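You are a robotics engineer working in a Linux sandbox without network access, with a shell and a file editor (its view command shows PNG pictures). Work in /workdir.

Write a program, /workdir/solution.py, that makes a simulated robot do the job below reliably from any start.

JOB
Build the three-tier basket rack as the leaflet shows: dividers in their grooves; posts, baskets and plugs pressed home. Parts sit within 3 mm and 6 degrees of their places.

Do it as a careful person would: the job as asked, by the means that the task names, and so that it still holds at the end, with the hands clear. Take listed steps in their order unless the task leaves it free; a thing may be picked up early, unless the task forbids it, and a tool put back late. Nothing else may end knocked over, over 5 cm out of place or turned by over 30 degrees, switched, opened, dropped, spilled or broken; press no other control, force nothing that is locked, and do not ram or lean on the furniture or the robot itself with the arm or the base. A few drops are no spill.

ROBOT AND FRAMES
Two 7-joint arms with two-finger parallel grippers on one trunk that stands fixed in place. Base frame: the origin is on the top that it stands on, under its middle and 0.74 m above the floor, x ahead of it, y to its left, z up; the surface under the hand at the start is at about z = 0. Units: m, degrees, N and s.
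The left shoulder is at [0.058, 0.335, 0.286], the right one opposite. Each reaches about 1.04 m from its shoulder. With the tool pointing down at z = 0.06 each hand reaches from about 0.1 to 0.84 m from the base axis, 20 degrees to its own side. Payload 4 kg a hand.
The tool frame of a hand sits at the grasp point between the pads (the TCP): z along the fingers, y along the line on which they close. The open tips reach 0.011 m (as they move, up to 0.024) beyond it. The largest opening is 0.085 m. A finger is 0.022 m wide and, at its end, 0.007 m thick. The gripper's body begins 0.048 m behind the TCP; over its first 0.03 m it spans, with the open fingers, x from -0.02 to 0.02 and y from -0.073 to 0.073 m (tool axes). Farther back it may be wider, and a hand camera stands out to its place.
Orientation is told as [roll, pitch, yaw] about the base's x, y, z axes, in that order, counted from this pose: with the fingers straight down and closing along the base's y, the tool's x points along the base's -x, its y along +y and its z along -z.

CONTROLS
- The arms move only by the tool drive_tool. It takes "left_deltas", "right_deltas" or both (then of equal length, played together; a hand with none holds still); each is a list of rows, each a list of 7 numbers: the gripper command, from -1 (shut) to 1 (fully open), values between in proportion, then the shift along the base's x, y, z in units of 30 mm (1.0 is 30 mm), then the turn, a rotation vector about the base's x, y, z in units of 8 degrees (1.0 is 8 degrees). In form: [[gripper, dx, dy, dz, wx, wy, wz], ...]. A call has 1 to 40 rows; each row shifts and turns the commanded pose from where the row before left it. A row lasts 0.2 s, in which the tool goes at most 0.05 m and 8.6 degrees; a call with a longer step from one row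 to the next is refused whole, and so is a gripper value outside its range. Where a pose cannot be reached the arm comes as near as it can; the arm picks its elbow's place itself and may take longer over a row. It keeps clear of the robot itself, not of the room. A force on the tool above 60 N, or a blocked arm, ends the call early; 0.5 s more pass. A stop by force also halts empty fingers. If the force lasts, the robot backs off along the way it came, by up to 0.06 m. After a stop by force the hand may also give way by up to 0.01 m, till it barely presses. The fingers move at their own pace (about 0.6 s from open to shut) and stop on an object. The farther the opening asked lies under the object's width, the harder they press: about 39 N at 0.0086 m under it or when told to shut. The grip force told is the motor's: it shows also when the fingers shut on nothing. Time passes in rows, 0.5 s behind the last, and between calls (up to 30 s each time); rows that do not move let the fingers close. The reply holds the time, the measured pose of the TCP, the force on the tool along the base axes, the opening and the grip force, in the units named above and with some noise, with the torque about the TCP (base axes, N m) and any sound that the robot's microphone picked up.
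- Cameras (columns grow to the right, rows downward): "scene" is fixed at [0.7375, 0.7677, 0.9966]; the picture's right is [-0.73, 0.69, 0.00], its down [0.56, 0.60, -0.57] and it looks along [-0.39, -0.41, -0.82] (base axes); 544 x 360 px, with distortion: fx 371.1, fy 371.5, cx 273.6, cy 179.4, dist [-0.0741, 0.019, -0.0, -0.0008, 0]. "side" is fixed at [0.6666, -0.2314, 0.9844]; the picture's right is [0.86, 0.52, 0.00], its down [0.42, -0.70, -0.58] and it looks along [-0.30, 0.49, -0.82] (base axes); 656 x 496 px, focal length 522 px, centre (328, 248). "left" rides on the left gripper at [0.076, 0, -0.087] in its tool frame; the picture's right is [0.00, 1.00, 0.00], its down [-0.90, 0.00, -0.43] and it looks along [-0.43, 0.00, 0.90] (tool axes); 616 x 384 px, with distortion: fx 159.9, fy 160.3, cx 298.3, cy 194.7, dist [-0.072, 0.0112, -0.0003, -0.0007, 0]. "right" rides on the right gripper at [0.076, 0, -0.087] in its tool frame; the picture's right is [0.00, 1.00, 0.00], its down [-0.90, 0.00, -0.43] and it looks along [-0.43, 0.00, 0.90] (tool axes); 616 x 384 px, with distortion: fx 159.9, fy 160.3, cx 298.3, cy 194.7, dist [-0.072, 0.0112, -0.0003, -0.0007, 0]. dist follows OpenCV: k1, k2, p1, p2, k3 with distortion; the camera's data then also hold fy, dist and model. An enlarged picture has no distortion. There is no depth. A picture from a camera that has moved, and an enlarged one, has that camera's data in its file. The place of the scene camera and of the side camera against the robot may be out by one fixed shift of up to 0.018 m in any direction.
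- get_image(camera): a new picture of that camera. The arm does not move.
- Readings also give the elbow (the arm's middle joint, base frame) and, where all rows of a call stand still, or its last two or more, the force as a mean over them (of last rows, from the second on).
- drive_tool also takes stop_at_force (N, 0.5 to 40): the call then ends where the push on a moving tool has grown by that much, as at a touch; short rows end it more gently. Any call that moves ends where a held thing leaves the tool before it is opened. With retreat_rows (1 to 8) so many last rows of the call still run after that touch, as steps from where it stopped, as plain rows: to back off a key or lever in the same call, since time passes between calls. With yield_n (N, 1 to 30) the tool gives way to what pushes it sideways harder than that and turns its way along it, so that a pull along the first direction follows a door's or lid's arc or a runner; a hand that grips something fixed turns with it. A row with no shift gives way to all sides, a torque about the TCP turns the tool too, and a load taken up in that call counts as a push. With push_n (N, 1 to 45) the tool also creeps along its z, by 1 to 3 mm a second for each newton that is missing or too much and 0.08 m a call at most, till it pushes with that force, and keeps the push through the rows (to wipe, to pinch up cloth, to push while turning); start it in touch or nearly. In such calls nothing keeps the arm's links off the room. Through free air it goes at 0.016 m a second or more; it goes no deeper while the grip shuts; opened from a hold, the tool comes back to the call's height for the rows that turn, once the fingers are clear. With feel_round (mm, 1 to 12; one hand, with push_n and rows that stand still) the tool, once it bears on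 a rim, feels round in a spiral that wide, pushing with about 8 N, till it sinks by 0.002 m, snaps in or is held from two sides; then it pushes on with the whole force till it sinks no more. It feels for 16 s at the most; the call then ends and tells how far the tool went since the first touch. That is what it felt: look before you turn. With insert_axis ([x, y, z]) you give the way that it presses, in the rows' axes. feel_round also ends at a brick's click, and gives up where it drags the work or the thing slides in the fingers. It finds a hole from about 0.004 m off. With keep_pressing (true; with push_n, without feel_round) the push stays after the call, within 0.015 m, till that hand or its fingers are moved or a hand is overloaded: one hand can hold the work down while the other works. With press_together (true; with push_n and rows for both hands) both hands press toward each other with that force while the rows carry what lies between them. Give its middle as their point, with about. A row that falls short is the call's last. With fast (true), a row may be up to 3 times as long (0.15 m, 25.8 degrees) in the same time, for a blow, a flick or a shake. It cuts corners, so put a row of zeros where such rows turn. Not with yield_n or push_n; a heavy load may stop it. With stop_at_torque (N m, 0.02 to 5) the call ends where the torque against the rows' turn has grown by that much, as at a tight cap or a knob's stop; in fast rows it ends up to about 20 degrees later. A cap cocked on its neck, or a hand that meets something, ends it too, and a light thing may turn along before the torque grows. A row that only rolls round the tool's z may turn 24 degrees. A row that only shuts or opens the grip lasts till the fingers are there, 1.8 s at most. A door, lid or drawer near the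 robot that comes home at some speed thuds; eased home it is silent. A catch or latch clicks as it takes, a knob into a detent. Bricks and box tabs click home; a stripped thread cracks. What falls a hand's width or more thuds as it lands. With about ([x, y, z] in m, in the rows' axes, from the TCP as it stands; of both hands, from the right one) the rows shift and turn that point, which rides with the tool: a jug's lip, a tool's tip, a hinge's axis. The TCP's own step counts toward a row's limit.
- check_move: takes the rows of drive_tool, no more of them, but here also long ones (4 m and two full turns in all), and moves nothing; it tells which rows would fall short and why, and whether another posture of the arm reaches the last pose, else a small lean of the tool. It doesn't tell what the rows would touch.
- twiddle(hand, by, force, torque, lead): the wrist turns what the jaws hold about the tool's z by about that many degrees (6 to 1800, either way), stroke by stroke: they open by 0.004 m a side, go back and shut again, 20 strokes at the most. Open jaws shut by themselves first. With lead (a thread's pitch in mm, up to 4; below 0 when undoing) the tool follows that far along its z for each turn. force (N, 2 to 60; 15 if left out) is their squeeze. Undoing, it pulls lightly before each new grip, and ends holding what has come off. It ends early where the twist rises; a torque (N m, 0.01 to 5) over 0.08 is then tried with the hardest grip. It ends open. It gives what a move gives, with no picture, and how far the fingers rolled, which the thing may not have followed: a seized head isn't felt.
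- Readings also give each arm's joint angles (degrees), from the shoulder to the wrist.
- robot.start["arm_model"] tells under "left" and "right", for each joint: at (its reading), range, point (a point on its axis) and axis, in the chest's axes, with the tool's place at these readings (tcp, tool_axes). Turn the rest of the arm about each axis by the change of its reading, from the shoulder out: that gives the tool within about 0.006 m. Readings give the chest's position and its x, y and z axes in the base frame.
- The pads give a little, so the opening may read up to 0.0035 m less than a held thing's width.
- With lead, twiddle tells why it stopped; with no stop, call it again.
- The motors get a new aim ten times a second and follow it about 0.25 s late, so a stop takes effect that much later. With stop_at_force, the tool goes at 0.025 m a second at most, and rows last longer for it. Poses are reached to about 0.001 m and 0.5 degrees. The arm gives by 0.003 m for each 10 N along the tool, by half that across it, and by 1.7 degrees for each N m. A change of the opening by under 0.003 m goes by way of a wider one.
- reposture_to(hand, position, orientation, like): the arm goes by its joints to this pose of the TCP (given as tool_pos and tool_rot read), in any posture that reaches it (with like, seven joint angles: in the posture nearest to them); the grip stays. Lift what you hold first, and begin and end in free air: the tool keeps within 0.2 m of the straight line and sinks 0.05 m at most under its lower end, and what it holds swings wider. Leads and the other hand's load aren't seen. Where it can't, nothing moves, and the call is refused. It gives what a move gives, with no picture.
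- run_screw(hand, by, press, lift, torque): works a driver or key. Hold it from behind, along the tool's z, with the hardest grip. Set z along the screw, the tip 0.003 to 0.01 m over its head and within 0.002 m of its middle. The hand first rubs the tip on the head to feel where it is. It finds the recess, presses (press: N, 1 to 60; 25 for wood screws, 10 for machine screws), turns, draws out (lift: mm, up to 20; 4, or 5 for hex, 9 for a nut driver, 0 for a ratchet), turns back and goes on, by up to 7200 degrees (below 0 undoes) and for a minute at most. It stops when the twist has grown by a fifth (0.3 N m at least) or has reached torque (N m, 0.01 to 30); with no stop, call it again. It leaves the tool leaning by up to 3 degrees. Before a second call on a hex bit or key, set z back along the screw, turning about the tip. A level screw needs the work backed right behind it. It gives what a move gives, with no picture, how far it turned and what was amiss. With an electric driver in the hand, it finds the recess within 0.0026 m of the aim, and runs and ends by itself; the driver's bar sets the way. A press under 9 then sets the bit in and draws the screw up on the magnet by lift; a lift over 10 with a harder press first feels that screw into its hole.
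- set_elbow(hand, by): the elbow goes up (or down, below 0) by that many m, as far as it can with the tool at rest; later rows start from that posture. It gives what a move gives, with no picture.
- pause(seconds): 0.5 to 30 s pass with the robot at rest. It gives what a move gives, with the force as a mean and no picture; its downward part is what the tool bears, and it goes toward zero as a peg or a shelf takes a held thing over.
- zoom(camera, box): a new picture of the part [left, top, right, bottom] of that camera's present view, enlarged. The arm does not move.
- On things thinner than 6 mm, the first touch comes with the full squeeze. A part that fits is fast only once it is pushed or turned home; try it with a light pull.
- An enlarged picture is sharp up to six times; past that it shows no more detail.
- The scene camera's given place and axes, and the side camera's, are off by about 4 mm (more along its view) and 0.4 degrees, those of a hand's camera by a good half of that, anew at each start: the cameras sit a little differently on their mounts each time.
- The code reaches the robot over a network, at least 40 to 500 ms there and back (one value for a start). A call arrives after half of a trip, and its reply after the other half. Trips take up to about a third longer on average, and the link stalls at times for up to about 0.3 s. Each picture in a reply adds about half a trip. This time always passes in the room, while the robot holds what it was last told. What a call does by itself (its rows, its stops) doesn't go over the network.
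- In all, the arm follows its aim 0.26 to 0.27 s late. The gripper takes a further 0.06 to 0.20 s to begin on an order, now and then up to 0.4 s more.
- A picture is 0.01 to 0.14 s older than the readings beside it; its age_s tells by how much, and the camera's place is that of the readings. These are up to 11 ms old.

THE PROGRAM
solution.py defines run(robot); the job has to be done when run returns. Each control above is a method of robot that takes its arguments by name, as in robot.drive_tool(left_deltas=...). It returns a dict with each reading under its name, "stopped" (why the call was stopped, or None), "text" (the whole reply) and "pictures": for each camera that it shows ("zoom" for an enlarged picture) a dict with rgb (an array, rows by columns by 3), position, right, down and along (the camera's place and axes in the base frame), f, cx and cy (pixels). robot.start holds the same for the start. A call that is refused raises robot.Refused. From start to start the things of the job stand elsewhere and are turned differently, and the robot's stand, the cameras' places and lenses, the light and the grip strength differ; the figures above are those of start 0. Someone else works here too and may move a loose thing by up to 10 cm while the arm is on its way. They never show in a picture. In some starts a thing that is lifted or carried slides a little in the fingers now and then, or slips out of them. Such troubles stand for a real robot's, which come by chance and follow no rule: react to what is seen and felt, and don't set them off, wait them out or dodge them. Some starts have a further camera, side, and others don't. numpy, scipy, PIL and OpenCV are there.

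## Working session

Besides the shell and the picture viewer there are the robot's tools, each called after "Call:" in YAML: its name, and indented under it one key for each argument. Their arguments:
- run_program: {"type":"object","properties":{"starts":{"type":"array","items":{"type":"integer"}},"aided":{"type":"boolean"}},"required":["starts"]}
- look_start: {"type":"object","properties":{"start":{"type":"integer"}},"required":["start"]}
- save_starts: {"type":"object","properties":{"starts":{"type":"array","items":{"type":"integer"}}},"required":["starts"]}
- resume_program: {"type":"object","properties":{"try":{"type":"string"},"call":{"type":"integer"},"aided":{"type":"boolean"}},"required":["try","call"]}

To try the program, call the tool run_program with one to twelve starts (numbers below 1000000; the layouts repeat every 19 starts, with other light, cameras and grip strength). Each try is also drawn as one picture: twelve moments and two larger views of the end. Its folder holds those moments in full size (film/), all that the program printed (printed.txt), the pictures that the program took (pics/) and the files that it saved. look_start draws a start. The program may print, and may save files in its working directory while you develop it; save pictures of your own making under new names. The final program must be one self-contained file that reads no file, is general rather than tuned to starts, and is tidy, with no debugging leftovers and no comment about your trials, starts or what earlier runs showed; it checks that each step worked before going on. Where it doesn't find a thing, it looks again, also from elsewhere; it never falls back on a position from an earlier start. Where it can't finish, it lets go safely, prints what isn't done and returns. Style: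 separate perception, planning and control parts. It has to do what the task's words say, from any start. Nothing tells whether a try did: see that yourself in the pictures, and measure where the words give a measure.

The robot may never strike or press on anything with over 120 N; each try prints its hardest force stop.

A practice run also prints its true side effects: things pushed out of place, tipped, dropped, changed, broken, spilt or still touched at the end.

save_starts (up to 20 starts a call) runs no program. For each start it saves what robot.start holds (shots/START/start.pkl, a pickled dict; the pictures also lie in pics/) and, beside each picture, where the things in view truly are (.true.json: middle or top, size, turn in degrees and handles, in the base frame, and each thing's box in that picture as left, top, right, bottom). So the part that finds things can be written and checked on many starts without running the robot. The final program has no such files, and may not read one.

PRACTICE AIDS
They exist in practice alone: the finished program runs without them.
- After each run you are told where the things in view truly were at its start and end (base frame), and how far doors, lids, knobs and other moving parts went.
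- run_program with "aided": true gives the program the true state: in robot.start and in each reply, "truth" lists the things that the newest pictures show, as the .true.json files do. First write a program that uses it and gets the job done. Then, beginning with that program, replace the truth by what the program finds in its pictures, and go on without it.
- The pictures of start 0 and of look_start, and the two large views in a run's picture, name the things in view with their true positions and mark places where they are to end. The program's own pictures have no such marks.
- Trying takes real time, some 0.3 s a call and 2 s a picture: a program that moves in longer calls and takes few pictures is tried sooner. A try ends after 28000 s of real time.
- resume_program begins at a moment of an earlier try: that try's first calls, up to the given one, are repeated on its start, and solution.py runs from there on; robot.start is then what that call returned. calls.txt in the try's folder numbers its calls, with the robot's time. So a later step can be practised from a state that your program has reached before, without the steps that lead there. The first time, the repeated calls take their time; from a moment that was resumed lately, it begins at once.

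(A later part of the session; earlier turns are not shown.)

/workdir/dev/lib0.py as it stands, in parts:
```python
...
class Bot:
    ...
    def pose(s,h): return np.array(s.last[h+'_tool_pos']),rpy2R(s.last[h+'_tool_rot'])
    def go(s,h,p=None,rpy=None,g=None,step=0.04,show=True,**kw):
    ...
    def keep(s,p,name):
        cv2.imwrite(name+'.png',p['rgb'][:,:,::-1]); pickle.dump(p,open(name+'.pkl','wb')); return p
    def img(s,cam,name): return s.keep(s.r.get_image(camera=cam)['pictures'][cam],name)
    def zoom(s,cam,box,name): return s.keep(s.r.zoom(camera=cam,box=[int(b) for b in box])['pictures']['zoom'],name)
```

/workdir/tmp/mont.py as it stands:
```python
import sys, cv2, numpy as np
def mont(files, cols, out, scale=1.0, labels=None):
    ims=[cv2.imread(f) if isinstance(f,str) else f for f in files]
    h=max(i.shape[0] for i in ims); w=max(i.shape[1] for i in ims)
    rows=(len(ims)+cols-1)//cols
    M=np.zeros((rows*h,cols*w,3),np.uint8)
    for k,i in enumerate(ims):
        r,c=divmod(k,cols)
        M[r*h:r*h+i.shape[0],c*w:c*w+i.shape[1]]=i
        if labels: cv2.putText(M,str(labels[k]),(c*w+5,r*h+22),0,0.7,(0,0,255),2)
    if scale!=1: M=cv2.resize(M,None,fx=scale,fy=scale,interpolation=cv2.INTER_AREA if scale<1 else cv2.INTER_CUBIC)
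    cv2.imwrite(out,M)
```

View /workdir/tmp/m1.png

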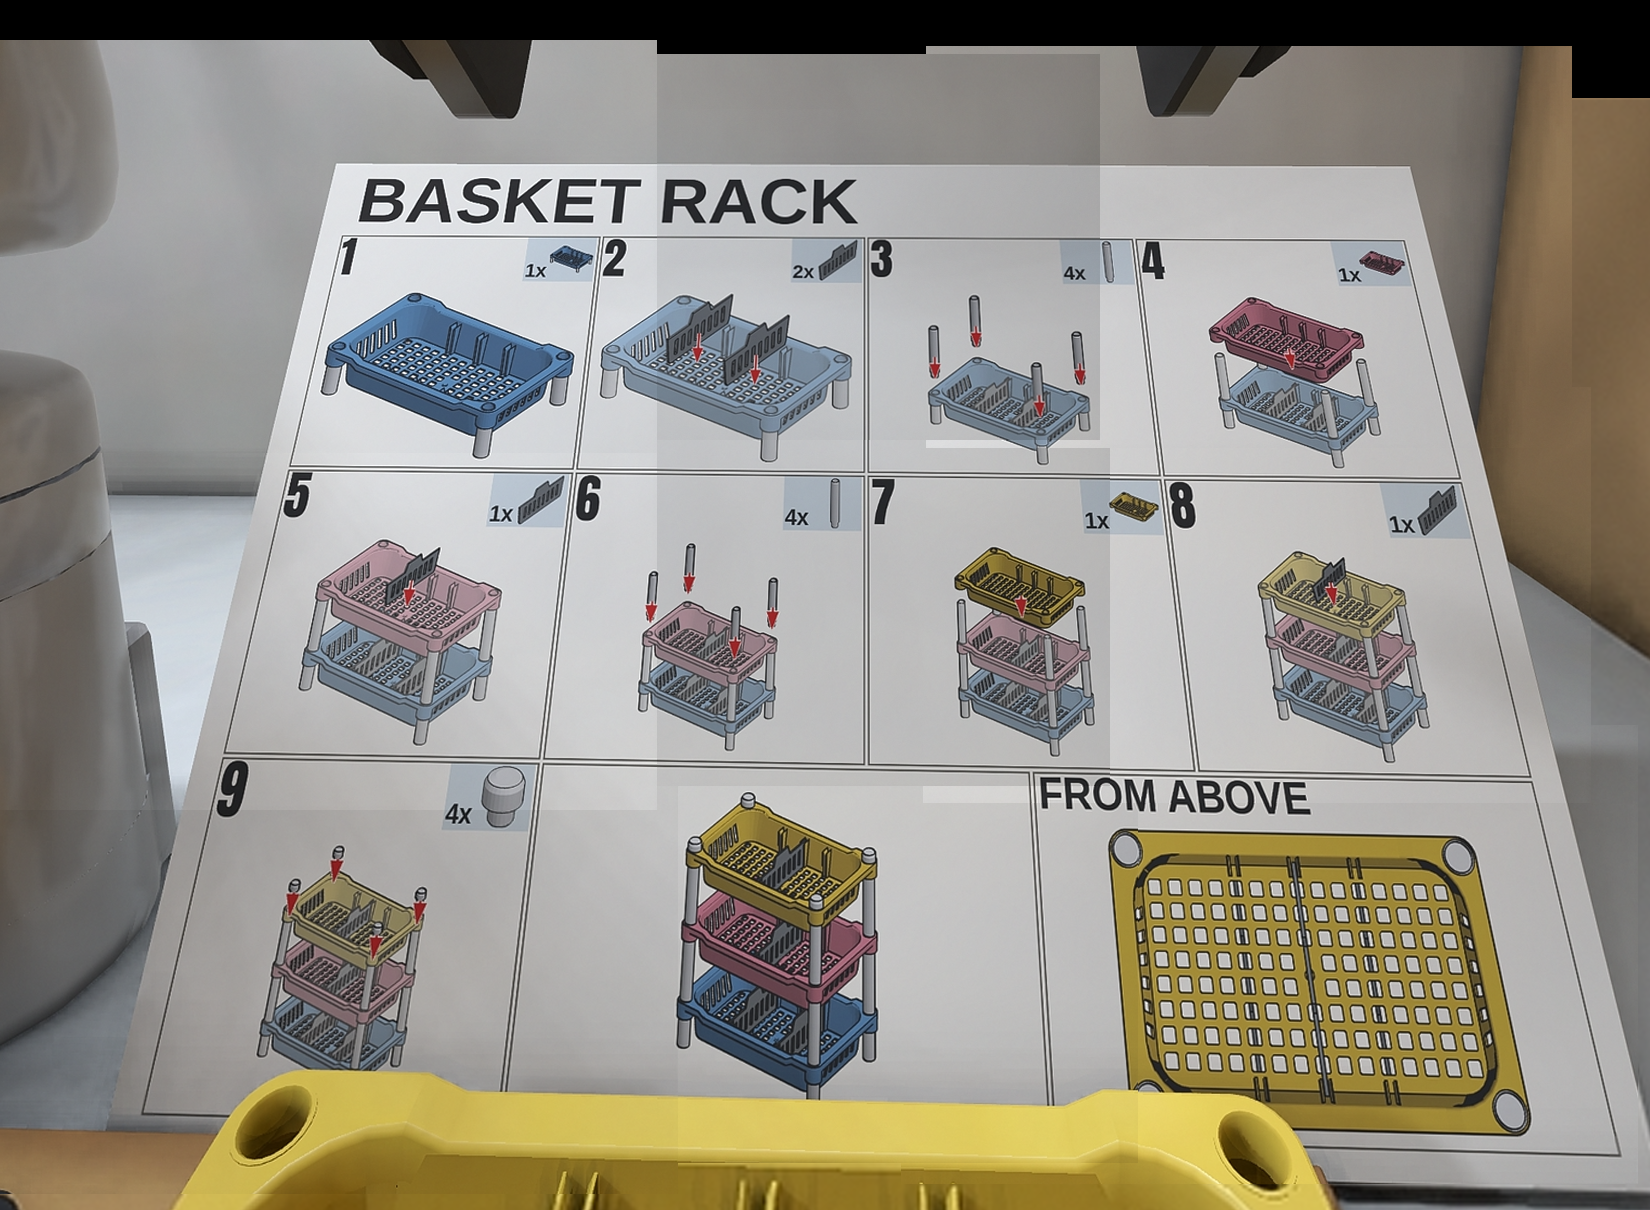

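```bash
cd /workdir
cat > dev/kin.py <<'E'
import numpy as np, pickle
from scipy.spatial.transform import Rotation as Rot
R0=np.diag([-1.,1,-1])
def rpy2R(rpy): return Rot.from_euler('xyz',rpy,degrees=True).as_matrix()@R0
def rotm(a,t):
    K=np.array([[0,-a[2],a[1]],[a[2],0,-a[0]],[-a[1],a[0],0]])
    return np.eye(3)+np.sin(t)*K+(1-np.cos(t))*K@K
class Arm:
    def __init__(s,start,h):
        m=start['arm_model'][h]; c=np.array(start['chest position'])
        s.at=np.radians(m['at']); s.rng=np.radians(m['range']); s.pt=np.array(m['point'])+c
        s.ax=np.array(m['axis']); s.ax/=np.linalg.norm(s.ax,axis=1)[:,None]
        s.tcp=np.array(m['tcp'])+c; s.R=np.array(m['tool_axes']).T
    def fk(s,q):
        R=np.eye(3); t=np.zeros(3); P=[];A=[]
        for i in range(7):
            P.append(R@s.pt[i]+t); A.append(R@s.ax[i])
            Ri=rotm(s.ax[i],q[i]-s.at[i]); t=t+R@(s.pt[i]-Ri@s.pt[i]); R=R@Ri
        return R@s.tcp+t,R@s.R,np.array(P),np.array(A)
    def ik(s,p,R,q,it=100):
        q=q.copy()
        for k in range(it):
            pp,RR,P,A=s.fk(q)
            e=np.r_[p-pp,0.3*Rot.from_matrix(R@RR.T).as_rotvec()]
            if np.linalg.norm(e)<1e-4: return q,True
            J=np.vstack([np.cross(A,pp-P).T,0.3*A.T])
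            for _ in range(3):
                dq=J.T@np.linalg.solve(J@J.T+1e-4*np.eye(6),e)
                bad=((q>=s.rng[:,1]-1e-6)&(dq>0))|((q<=s.rng[:,0]+1e-6)&(dq<0))
                if not bad.any(): break
                J[:,bad]=0
            dq*=min(1,0.3/max(np.abs(dq).max(),1e-9))
            q=np.clip(q+dq,s.rng[:,0],s.rng[:,1])
        return q,False
if __name__=='__main__':
    st=pickle.load(open('shots/0/start.pkl','rb'))
    L=Arm(st,'left');Rr=Arm(st,'right')
    print(L.fk(np.radians([-36.7, 32.4, 0.9, 89.2, 30.0, 105.2, 31.5]))[0],'exp 0.199, 0.6224, 0.2996')
    print(L.fk(np.zeros(7))[2].round(4),L.fk(np.zeros(7))[0]); print(Rr.fk(np.zeros(7))[2].round(4))
    for z in [0.10,0.165,0.22,0.275,0.33]:
        for (x,y) in [(0.154,0.192),(0.282,0.192),(0.154,0.408),(0.282,0.408),(0.218,0.26),(0.218,0.30),(0.218,0.34)]:
            o=[]
            for a in (L,Rr):
                q,ok=a.ik(np.array([x,y,z]),rpy2R([0,0,-90]),a.at)
                o.append(str(np.degrees(q).round().astype(int)) if ok else 'NO')
            print(z,x,y,*o)
E
python3 dev/kin.py
```

```text
[0.1991165  0.62285264 0.29973933] exp 0.199, 0.6224, 0.2996
[[0.06   0.3298 0.1576]
 [0.06   0.3352 0.2859]
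 [0.06   0.3416 0.4964]
 [0.0599 0.3352 0.7067]
 [0.0599 0.3288 0.9151]
 [0.0599 0.3286 1.021 ]
 [0.0599 0.3284 1.1884]] [0.0598587  0.32843117 1.3305396 ]
[[ 0.06   -0.3302  0.1576]
 [ 0.06   -0.3356  0.2859]
 [ 0.06   -0.3419  0.4963]
 [ 0.06   -0.3356  0.7067]
 [ 0.0599 -0.3291  0.9151]
 [ 0.06   -0.329   1.0211]
 [ 0.0599 -0.3288  1.1885]]
0.1 0.154 0.192 NO [ 90  42  18  86 -15  54  22]
0.1 0.282 0.192 [  18   17  -17  136   11   28 -134] [ 77  47  19  77 -16  59  35]
0.1 0.154 0.408 NO NO
0.1 0.282 0.408 [-15  14   5 141  -3  25 -67] NO
0.1 0.218 0.26 NO [ 84  52  19  65 -17  65  25]
0.1 0.218 0.3 NO [ 83  58  19  53 -17  72  23]
0.1 0.218 0.34 NO [ 82  65  19  37 -17  80  20]
0.165 0.154 0.192 [  11   -8  -38  142   -7   44 -134] [ 90  37  18  82 -12  63  20]
0.165 0.282 0.192 [  13    7  -21  130    4   43 -126] [ 77  42  19  73 -14  68  33]
0.165 0.154 0.408 NO NO
0.165 0.282 0.408 [-12   3   8 135  -1  43 -70] NO
0.165 0.218 0.26 [   7   -5  -15  142   -2   43 -110] [ 83  48  19  60 -15  74  24]
0.165 0.218 0.3 [  3  -7  -6 144  -1  43 -98] [ 82  54  19  47 -15  80  21]
0.165 0.218 0.34 [ -2  -8   2 145   0  43 -86] [ 81  63  19  28 -16  90  18]
0.22 0.154 0.192 [  10  -17  -33  135  -10   60 -126] [ 89  34  17  76 -10  71  18]
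0.22 0.282 0.192 [  11    1  -20  124    0   56 -122] [ 77  39  19  67 -12  75  32]
0.22 0.154 0.408 [ -9 -24  18 140   8  63 -68] NO
0.22 0.282 0.408 [-11  -4   8 128   1  56 -71] NO
0.22 0.218 0.26 [   7  -13  -13  135   -3   58 -107] [ 83  46  19  54 -13  82  23]
0.22 0.218 0.3 [  3 -15  -6 136  -2  59 -97] [ 81  53  18  40 -15  89  20]
0.22 0.218 0.34 [ -2 -15   2 136   1  59 -87] [ 79  65  18  14 -16 102  16]
0.275 0.154 0.192 [   9  -22  -29  126  -11   73 -123] [89 32 16 69 -9 80 17]
0.275 0.282 0.192 [  10   -4  -20  116   -1   67 -119] [ 76  38  19  60 -11  84  31]
0.275 0.154 0.408 [ -8 -28  16 131   8  76 -70] NO
0.275 0.282 0.408 [-10  -8   8 120   1  68 -72] NO
0.275 0.218 0.26 [   6  -17  -12  126   -4   71 -106] [ 82  45  18  46 -13  91  21]
0.275 0.218 0.3 [  2 -19  -5 127  -2  72 -97] [ 80  54  18  28 -14 100  18]
0.275 0.218 0.34 [ -1 -20   2 128   1  72 -87] NO
0.33 0.154 0.192 [   7  -24  -27  117  -11   85 -121] [88 31 16 61 -8 89 16]
0.33 0.282 0.192 [  10   -6  -19  108   -2   78 -118] [ 75  37  19  50 -11  94  30]
0.33 0.154 0.408 [ -7 -29  14 121   7  87 -71] NO
0.33 0.282 0.408 [ -9 -10   8 111   2  79 -73] NO
0.33 0.218 0.26 [   6  -20  -11  117   -4   82 -105] [ 80  46  18  33 -13 102  20]
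0.33 0.218 0.3 [  2 -21  -5 118  -2  83 -96] NO
0.33 0.218 0.34 [ -1 -21   2 118   1  83 -87] NO
```

```bash
cd /workdir; cat >> dev/lib0.py <<'E'
CAMP=np.array([0.076,0,-0.087]); CAMR=np.array([[0,1,0],[-0.9031,0,-0.4295],[-0.4295,0,0.9031]])
def zoom_on(b,h,pt,mag,name):
    p,R=b.pose(h); c=CAMR@(R.T@(np.array(pt)-p)-CAMP); u=c[:2]/c[2]; r2=u@u; u=u*(1-0.072*r2+0.0112*r2*r2)*160+[298.3,194.7]
    w,hh=616/mag,384/mag
    l=np.clip(u[0]-w/2,0,616-w); t=np.clip(u[1]-hh/2,0,384-hh)
    pic=b.r.zoom(camera=h,box=[int(l),int(t),int(l+w),int(t+hh)])['pictures']['zoom']
    pic['tool']=(p,R); pic['hand']=h
    return b.keep(pic,name)
E
cat > dev/s1.py <<'E'
def run(robot):
    b=Bot(robot)
    B=[0.218,0.30,0.07]
    b.go('right',[0.36,-0.1,0.30])
    b.go('left',[0.40,0.45,0.30],[0,0,-90])
    k=0
    for p,r in [([0.24,0.24,0.22],[0,0,-90]),([0.22,0.30,0.22],[0,0,-135]),([0.21,0.30,0.21],[0,0,-179]),([0.24,0.30,0.17],[0,-20,-179]),([0.24,0.36,0.22],[0,0,-225]),([0.24,0.36,0.22],[0,0,-270]),([0.30,0.36,0.20],[0,-30,-270])]:
        b.go('left',p,r); b.go('left',p,r); zoom_on(b,'left',B,2,f'lb{k}'); k+=1
    b.go('left',[0.35,0.55,0.25],[0,0,-179])
    Y=[0.218,0.605,0.035]; D=[0.385,0.62,0.04]
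    k=0
    for p,r in [([0.17,0.605,0.19],[0,0,-179]),([0.26,0.605,0.13],[0,-40,-179]),([0.33,0.62,0.17],[0,0,-179]),([0.385,0.58,0.15],[0,0,-90]),([0.385,0.53,0.14],[0,-25,-60]),([0.44,0.62,0.15],[0,0,0])]:
        b.go('left',p,r); b.go('left',p,r); zoom_on(b,'left',Y if k<2 else D,2,f'ly{k}'); k+=1
    b.go('left',[0.35,0.65,0.30],[0,0,-90])
    k=0
    for p,r in [([0.27,0.25,0.21],[0,0,0]),([0.22,0.24,0.21],[0,0,-90]),([0.20,0.28,0.21],[0,0,-179])]:
        b.go('right',p,r); b.go('right',p,r); zoom_on(b,'right',B,2,f'rb{k}'); k+=1
    P=[0.38,-0.036,0.09]
    k=0
    for p,r in [([0.33,-0.036,0.22],[0,0,-179]),([0.38,-0.08,0.22],[0,0,-90]),([0.43,-0.036,0.22],[0,0,0])]:
        b.go('right',p,r); b.go('right',p,r); zoom_on(b,'right',P,2,f'rp{k}'); k+=1
    b.go('right',[0.38,0.14,0.22],[0,0,-45]);b.go('right',[0.38,0.14,0.10],[0,0,-45])
    zoom_on(b,'right',[0.343,0.125,0.024],5,'plug0')
    b.go('right',[0.38,0.2,0.10],[0,0,0])
    zoom_on(b,'right',[0.484,0.213,0.012],6,'plug1'); b.img('right','plug2')
E
cat dev/lib0.py dev/s1.py > solution.py
```

```text
(no output)
```

Call:
run_program:
  starts: [0]
  aided: true

```text
start 0: the program ran to its end; ended at 80 s after 67 calls; force stops 0; side effects: none; picture: runs/007_start0/film.png
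truly, at the start (base frame, m): grey divider middle [0.385, 0.55, 0.037], turned 90.0 degrees; grey divider middle [0.385, 0.595, 0.037], turned 90.0 degrees; grey divider middle [0.385, 0.64, 0.037], turned 90.0 degrees; grey divider middle [0.385, 0.685, 0.037], turned 90.0 degrees; pink basket middle [0.192, -0.032, 0.036], turned 68.0 degrees; yellow basket middle [0.218, 0.605, 0.036], turned 90.0 degrees; short post middle [0.415, -0.105, 0.067], turned 90.0 degrees; short post middle [0.415, -0.059, 0.067], turned 90.0 degrees; short post middle [0.415, -0.013, 0.067], turned 90.0 degrees; short post middle [0.415, 0.033, 0.067], turned 90.0 degrees; short post middle [0.35, -0.105, 0.067], turned 90.0 degrees; short post middle [0.35, -0.059, 0.067], turned 90.0 degrees; short post middle [0.35, -0.013, 0.067], turned 90.0 degrees; short post middle [0.35, 0.033, 0.067], turned 90.0 degrees; domed plug middle [0.343, 0.125, 0.024], turned -44.0 degrees; domed plug middle [0.484, 0.213, 0.012], turned 135.0 degrees
truly, at the end (base frame, m): grey divider middle [0.385, 0.55, 0.037], turned 90.0 degrees; grey divider middle [0.385, 0.595, 0.037], turned 90.0 degrees; grey divider middle [0.385, 0.64, 0.037], turned 90.0 degrees; grey divider middle [0.385, 0.685, 0.037], turned 90.0 degrees; pink basket middle [0.192, -0.032, 0.036], turned 68.0 degrees; yellow basket middle [0.218, 0.605, 0.036], turned 90.0 degrees; short post middle [0.415, -0.105, 0.067], turned 90.0 degrees; short post middle [0.415, -0.059, 0.067], turned 90.0 degrees; short post middle [0.415, -0.013, 0.067], turned 90.0 degrees; short post middle [0.415, 0.033, 0.067], turned 90.0 degrees; short post middle [0.35, -0.105, 0.067], turned 90.0 degrees; short post middle [0.35, -0.059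, 0.067], turned 90.0 degrees; short post middle [0.35, -0.013, 0.067], turned 90.0 degrees; short post middle [0.35, 0.033, 0.067], turned 90.0 degrees; domed plug middle [0.343, 0.125, 0.024], turned -44.0 degrees; domed plug middle [0.484, 0.213, 0.012], turned 135.0 degrees
5, 52.9, 2.6, 80.3, 108.6] stop None
54.5 right aim [0.22 0.24 0.21] [0.221, 0.2391, 0.2115] [0.1, -0.2, -90.2] F [1.6, 0.4, -1.2] T [-0.01, -0.01, 0.03] w 0.0853 0.0 q [82.3, 43.2, 17.7, 61.1, -12.2, 77.5, 23.2] stop None
55.3 right aim [0.22 0.24 0.21] [0.2202, 0.2396, 0.2102] [-0.3, 0.2, -90.1] F [-0.7, 0.3, 0.0] T [-0.01, -0.03, 0.01] w 0.0853 0.1 q [82.1, 43.2, 17.4, 61.4, -12.5, 77.0, 23.6] stop None
61.9 right aim [0.2  0.28 0.21] [0.1985, 0.2799, 0.2096] [0.0, -0.1, -178.9] F [0.6, 0.0, 0.2] T [0.03, -0.01, 0.01] w 0.0853 0.0 q [57.1, 62.1, -69.9, 48.6, 56.3, 94.7, -101.0] stop None
62.7 right aim [0.2  0.28 0.21] [0.1997, 0.2786, 0.2109] [-0.1, -0.1, -178.7] F [-0.6, -0.5, 0.2] T [0.02, 0.0, -0.01] w 0.0853 0.0 q [56.9, 61.9, -70.0, 48.8, 56.2, 94.6, -100.8] stop None
65.2 right aim [ 0.33  -0.036  0.22 ] [0.3315, -0.0366, 0.2177] [0.2, 0.2, -179.2] F [0.6, 0.9, -0.7] T [0.01, -0.01, -0.01] w 0.0853 0.0 q [-0.5, 48.9, -88.6, 101.0, 49.7, 82.0, -96.1] stop None
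66.0 right aim [ 0.33  -0.036  0.22 ] [0.3295, -0.0351, 0.2198] [0.2, -0.1, -178.8] F [0.2, 1.4, -0.1] T [-0.02, -0.01, 0.02] w 0.0853 0.1 q [-0.3, 48.8, -88.8, 100.7, 49.3, 82.2, -95.8] stop None
69.2 right aim [ 0.38 -0.08  0.22] [0.38, -0.0778, 0.2196] [-0.4, 0.2, -89.9] F [-0.2, -0.1, 0.4] T [0.03, 0.0, -0.01] w 0.0853 0.0 q [-6.4, 63.7, -104.3, 99.3, 61.1, 98.2, -8.3] stop None
70.0 right aim [ 0.38 -0.08  0.22] [0.3802, -0.0816, 0.2194] [0.0, -0.1, -90.0] F [-0.7, 0.2, 0.9] T [0.0, 0.01, 0.01] w 0.0853 0.0 q [-6.8, 63.5, -104.3, 99.8, 61.1, 98.2, -8.5] stop None
73.1 right aim [ 0.43  -0.036  0.22 ] [0.4302, -0.0339, 0.2192] [0.5, 0.1, -0.1] F [-0.1, -0.3, -0.4] T [0.0, 0.02, 0.0] w 0.0853 0.0 q [-0.4, 65.1, -99.6, 87.0, 65.1, 99.5, 88.9] stop None
73.9 right aim [ 0.43  -0.036  0.22 ] [0.43, -0.0367, 0.2208] [-0.2, 0.1, -0.2] F [0.8, 0.7, 0.1] T [0.01, 0.01, -0.02] w 0.0853 0.0 q [-0.2, 64.7, -99.3, 86.7, 64.9, 100.0, 89.0] stop None
76.0 right aim [0.38 0.14 0.22] [0.3829, 0.1389, 0.2218] [0.0, -0.1, -45.0] F [-0.9, -0.2, -0.1] T [0.03, -0.03, 0.03] w 0.0853 0.1 q [27.0, 62.4, -84.4, 64.2, 62.8, 97.2, 43.4] stop None
77.4 right aim [0.38 0.14 0.1 ] [0.3768, 0.1385, 0.0992] [0.1, -0.1, -45.0] F [-0.4, -0.1, -0.1] T [0.0, -0.04, 0.0] w 0.0853 0.0 q [25.1, 71.2, -80.0, 75.6, 69.3, 85.5, 36.9] stop None
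79.4 right aim [0.38 0.2  0.1 ] [0.3811, 0.2022, 0.1018] [-0.2, 0.5, 0.2] F [-0.6, 0.2, -0.3] T [-0.02, -0.02, -0.02] w 0.0853 0.0 q [34.3, 75.5, -82.8, 59.2, 73.4, 91.6, 87.4] stop None
```

```bash
cd /workdir; d=$(ls -d runs/* | tail -1); cut -c1-260 $d/printed.txt | head -30; python3 -c "
import sys; sys.path.insert(0,'tmp')
from mont import mont
d='$d/'
n=[f'lb{i}' for i in range(7)]+['rb0','rb1','rb2']
mont([d+k+'.png' for k in n],3,'tmp/m1.png',labels=n)
n=[f'ly{i}' for i in range(6)]+['rp0','rp1','rp2','plug0','plug1','plug2']
mont([d+k+'.png' for k in n],3,'tmp/m2.png',labels=n)
"
```

```text
1.4 right aim [ 0.36 -0.1   0.3 ] [0.3604, -0.0973, 0.3022] [0.3, -0.1, 0.0] F [1.1, 0.4, 0.4] T [-0.02, -0.02, 0.0] w 0.0853 0.0 q [38.0, 10.5, 0.7, 95.7, -0.3, 73.6, 142.7] stop None
4.5 left aim [0.4  0.45 0.3 ] [0.4002, 0.4486, 0.3011] [-0.1, 0.0, -90.1] F [0.5, 0.1, -0.6] T [0.01, 0.04, 0.02] w 0.0852 0.1 q [-15.9, 8.1, 4.1, 98.9, -0.6, 73.2, -69.8] stop None
6.6 left aim [0.24 0.24 0.22] [0.2383, 0.2427, 0.2194] [0.0, 0.1, -89.9] F [0.1, -0.3, 0.6] T [-0.02, 0.0, 0.0] w 0.0852 0.1 q [2.5, -8.9, -19.7, 131.6, -3.4, 56.9, -110.2] stop None
7.4 left aim [0.24 0.24 0.22] [0.2409, 0.2389, 0.2197] [0.0, 0.0, -89.9] F [-0.1, -0.3, 0.5] T [-0.05, -0.02, 0.0] w 0.0852 0.1 q [2.7, -8.2, -20.3, 131.0, -3.4, 56.8, -110.9] stop None
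9.3 left aim [0.22 0.3  0.22] [0.2196, 0.2986, 0.2202] [0.3, -0.3, -135.1] F [0.5, 0.2, -0.1] T [0.0, -0.02, 0.03] w 0.0852 0.1 q [6.2, -14.6, -2.7, 135.9, -1.3, 58.7, -53.1] stop None
10.2 left aim [0.22 0.3  0.22] [0.2207, 0.3011, 0.2191] [-0.3, 0.2, -134.9] F [-0.9, -0.1, 0.0] T [-0.02, 0.01, 0.02] w 0.0852 0.0 q [6.1, -14.2, -3.3, 135.8, -0.5, 58.5, -54.0] stop None
12.1 left aim [0.21 0.3  0.21] [0.2103, 0.299, 0.2099] [-0.2, -0.1, -179.3] F [-0.7, 0.6, -0.1] T [0.06, 0.0, 0.01] w 0.0852 0.1 q [15.9, -15.0, 3.3, 138.4, 1.2, 56.8, -14.1] stop None
12.9 left aim [0.21 0.3  0.21] [0.21, 0.3006, 0.211] [0.2, 0.3, -179.1] F [-0.6, 0.4, 0.0] T [0.01, -0.01, 0.01] w 0.0852 0.1 q [15.7, -15.7, 3.9, 138.5, 1.1, 56.8, -13.4] stop None
14.3 left aim [0.24 0.3  0.17] [0.2399, 0.3003, 0.1669] [0.1, -20.3, -178.8] F [0.0, 1.3, 0.4] T [-0.03, -0.03, 0.01] w 0.0852 0.1 q [13.3, 11.7, 9.4, 128.3, -4.2, 60.4, -2.2] stop None
15.1 left aim [0.24 0.3  0.17] [0.2402, 0.3007, 0.1719] [-0.1, -20.0, -179.0] F [-0.5, 0.2, 0.3] T [-0.03, 0.01, 0.0] w 0.0852 0.1 q [13.5, 10.8, 9.4, 128.0, -3.8, 61.3, -2.5] stop None
17.3 left aim [0.24 0.36 0.22] [0.2399, 0.3602, 0.2202] [-0.1, 0.2, 135.2] F [-0.1, 0.2, 0.7] T [-0.01, -0.02, 0.0] w 0.0852 0.1 q [9.1, -12.5, 15.4, 134.3, 3.8, 57.5, 48.7] stop None
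18.1 left aim [0.24 0.36 0.22] [0.2397, 0.3602, 0.2193] [-0.2, 0.1, 134.7] F [0.1, 0.1, 0.4] T [0.02, -0.01, 0.02] w 0.0852 0.1 q [9.3, -12.4, 15.3, 134.4, 3.9, 57.4, 48.9] stop None
20.0 left aim [0.24 0.36 0.22] [0.2399, 0.3588, 0.2209] [0.1, 0.0, 90.3] F [1.4, -0.4, -0.4] T [-0.04, 0.04, 0.02] w 0.0852 0.0 q [18.0, -13.1, 21.7, 134.2, 5.7, 58.2, 89.9] stop None
20.8 left aim [0.24 0.36 0.22] [0.2399, 0.3603, 0.22] [0.1, 0.0, 89.9] F [0.3, -0.1, 0.0] T [-0.02, 0.02, 0.0] w 0.0852 0.1 q [17.9, -13.0, 22.1, 134.4, 5.8, 57.9, 90.7] stop None
22.4 left aim [0.3  0.36 0.2 ] [0.3022, 0.3601, 0.1993] [0.6, -30.2, 89.9] F [0.4, -0.1, 0.0] T [-0.06, 0.01, -0.01] w 0.0852 0.0 q [28.0, 9.0, 1.3, 129.2, 30.5, 60.7, 43.6] stop None
23.2 left aim [0.3  0.36 0.2 ] [0.2996, 0.3603, 0.1999] [-0.4, -29.9, 89.9] F [-0.4, 0.5, -0.2] T [0.0, 0.04, 0.0] w 0.0852 0.0 q [28.3, 7.9, 1.1, 130.3, 30.9, 60.0, 43.0] stop None
26.4 left aim [0.35 0.55 0.25] [0.3484, 0.5499, 0.2516] [0.0, -0.1, -178.6] F [-0.3, 0.0, -0.1] T [-0.01, 0.02, 0.01] w 0.0852 0.0 q [-11.8, 11.5, 30.9, 105.9, -6.4, 64.4, 43.6] stop None
28.1 left aim [0.17  0.605 0.19 ] [0.1693, 0.6056, 0.1898] [0.0, 0.1, -179.3] F [-0.3, -0.1, 0.2] T [-0.01, 0.0, 0.0] w 0.0852 0.1 q [-33.5, 8.3, 39.9, 123.6, -7.1, 50.2, 77.0] stop None
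28.9 left aim [0.17  0.605 0.19 ] [0.1701, 0.6046, 0.1897] [0.0, 0.1, -178.9] F [0.2, 0.9, -0.5] T [0.06, -0.01, -0.01] w 0.0852 0.1 q [-33.2, 8.3, 39.9, 123.7, -7.0, 50.1, 76.2] stop None
30.9 left aim [0.26  0.605 0.13 ] [0.2623, 0.6044, 0.1296] [-0.2, -40.4, -178.9] F [-0.5, -0.4, -0.8] T [0.03, 0.01, -0.02] w 0.0852 0.1 q [-11.9, 45.9, 36.9, 97.6, 2.2, 73.4, 44.3] stop None
31.7 left aim [0.26  0.605 0.13 ] [0.2589, 0.6043, 0.1303] [0.4, -40.0, -179.2] F [0.6, -0.2, -0.2] T [0.0, -0.03, -0.03] w 0.0852 0.0 q [-12.3, 45.4, 36.8, 98.1, 2.2, 73.0, 44.8] stop None
33.8 left aim [0.33 0.62 0.17] [0.3316, 0.6197, 0.1712] [-0.2, 0.3, -179.2] F [0.6, -1.0, 0.3] T [0.07, 0.01, 0.01] w 0.0852 0.0 q [-24.7, 22.4, 30.1, 108.8, -14.1, 52.2, 60.7] stop None
34.6 left aim [0.33 0.62 0.17] [0.3294, 0.6208, 0.1697] [0.3, 0.1, -178.7] F [0.5, 0.2, 0.1] T [0.0, 0.03, -0.05] w 0.0852 0.0 q [-25.2, 22.8, 30.1, 108.6, -14.4, 52.5, 60.9] stop None
37.8 left aim [0.385 0.58  0.15 ] [0.3843, 0.5804, 0.1499] [0.0, -0.2, -90.3] F [-0.3, -0.4, 0.8] T [-0.01, 0.0, 0.02] w 0.0852 0.0 q [-1.8, 31.7, 52.7, 108.3, -30.6, 55.5, -21.1] stop None
38.5 left aim [0.385 0.58  0.15 ] [0.3851, 0.58, 0.15] [0.0, -0.2, -89.9] F [-0.2, -1.4, -0.3] T [0.01, -0.01, 0.02] w 0.0852 0.1 q [-1.6, 31.8, 52.8, 108.2, -30.7, 55.5, -21.6] stop None
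40.3 left aim [0.385 0.53  0.14 ] [0.3841, 0.5289, 0.1399] [-0.4, -25.0, -59.8] F [0.3, 0.1, 0.1] T [0.03, -0.03, -0.01] w 0.0852 0.1 q [-17.6, 34.6, 47.9, 111.6, -49.1, 70.4, -28.5] stop None
41.1 left aim [0.385 0.53  0.14 ] [0.384, 0.5305, 0.1396] [0.1, -24.9, -60.0] F [0.6, 0.3, 0.3] T [0.0, 0.01, -0.01] w 0.0852 0.1 q [-17.7, 34.5, 47.9, 111.8, -49.3, 70.0, -28.0] stop None
43.7 left aim [0.44 0.62 0.15] [0.4418, 0.6204, 0.1505] [0.1, 0.0, 0.0] F [0.0, 0.1, 0.7] T [0.0, -0.02, 0.02] w 0.0852 0.0 q [1.7, 47.9, 69.6, 95.0, -47.1, 71.5, -101.8] stop None
44.5 left aim [0.44 0.62 0.15] [0.4398, 0.6211, 0.1501] [0.1, 0.0, -0.1] F [0.1, -0.5, 0.2] T [0.02, -0.01, 0.01] w 0.0852 0.0 q [1.6, 47.8, 69.6, 95.3, -47.0, 71.3, -101.5] stop None
47.8 left aim [0.35 0.65 0.3 ] [0.3488, 0.6496, 0.3001] [-0.2, -0.1, -89.9] F [0.2, -0.3, 0.1] T [-0.01, 0.02, -0.01] w 0.0852 0.0 q [-10.3, 22.9, 55.4, 88.0, -18.9, 79.2, -22.9] stop None
```

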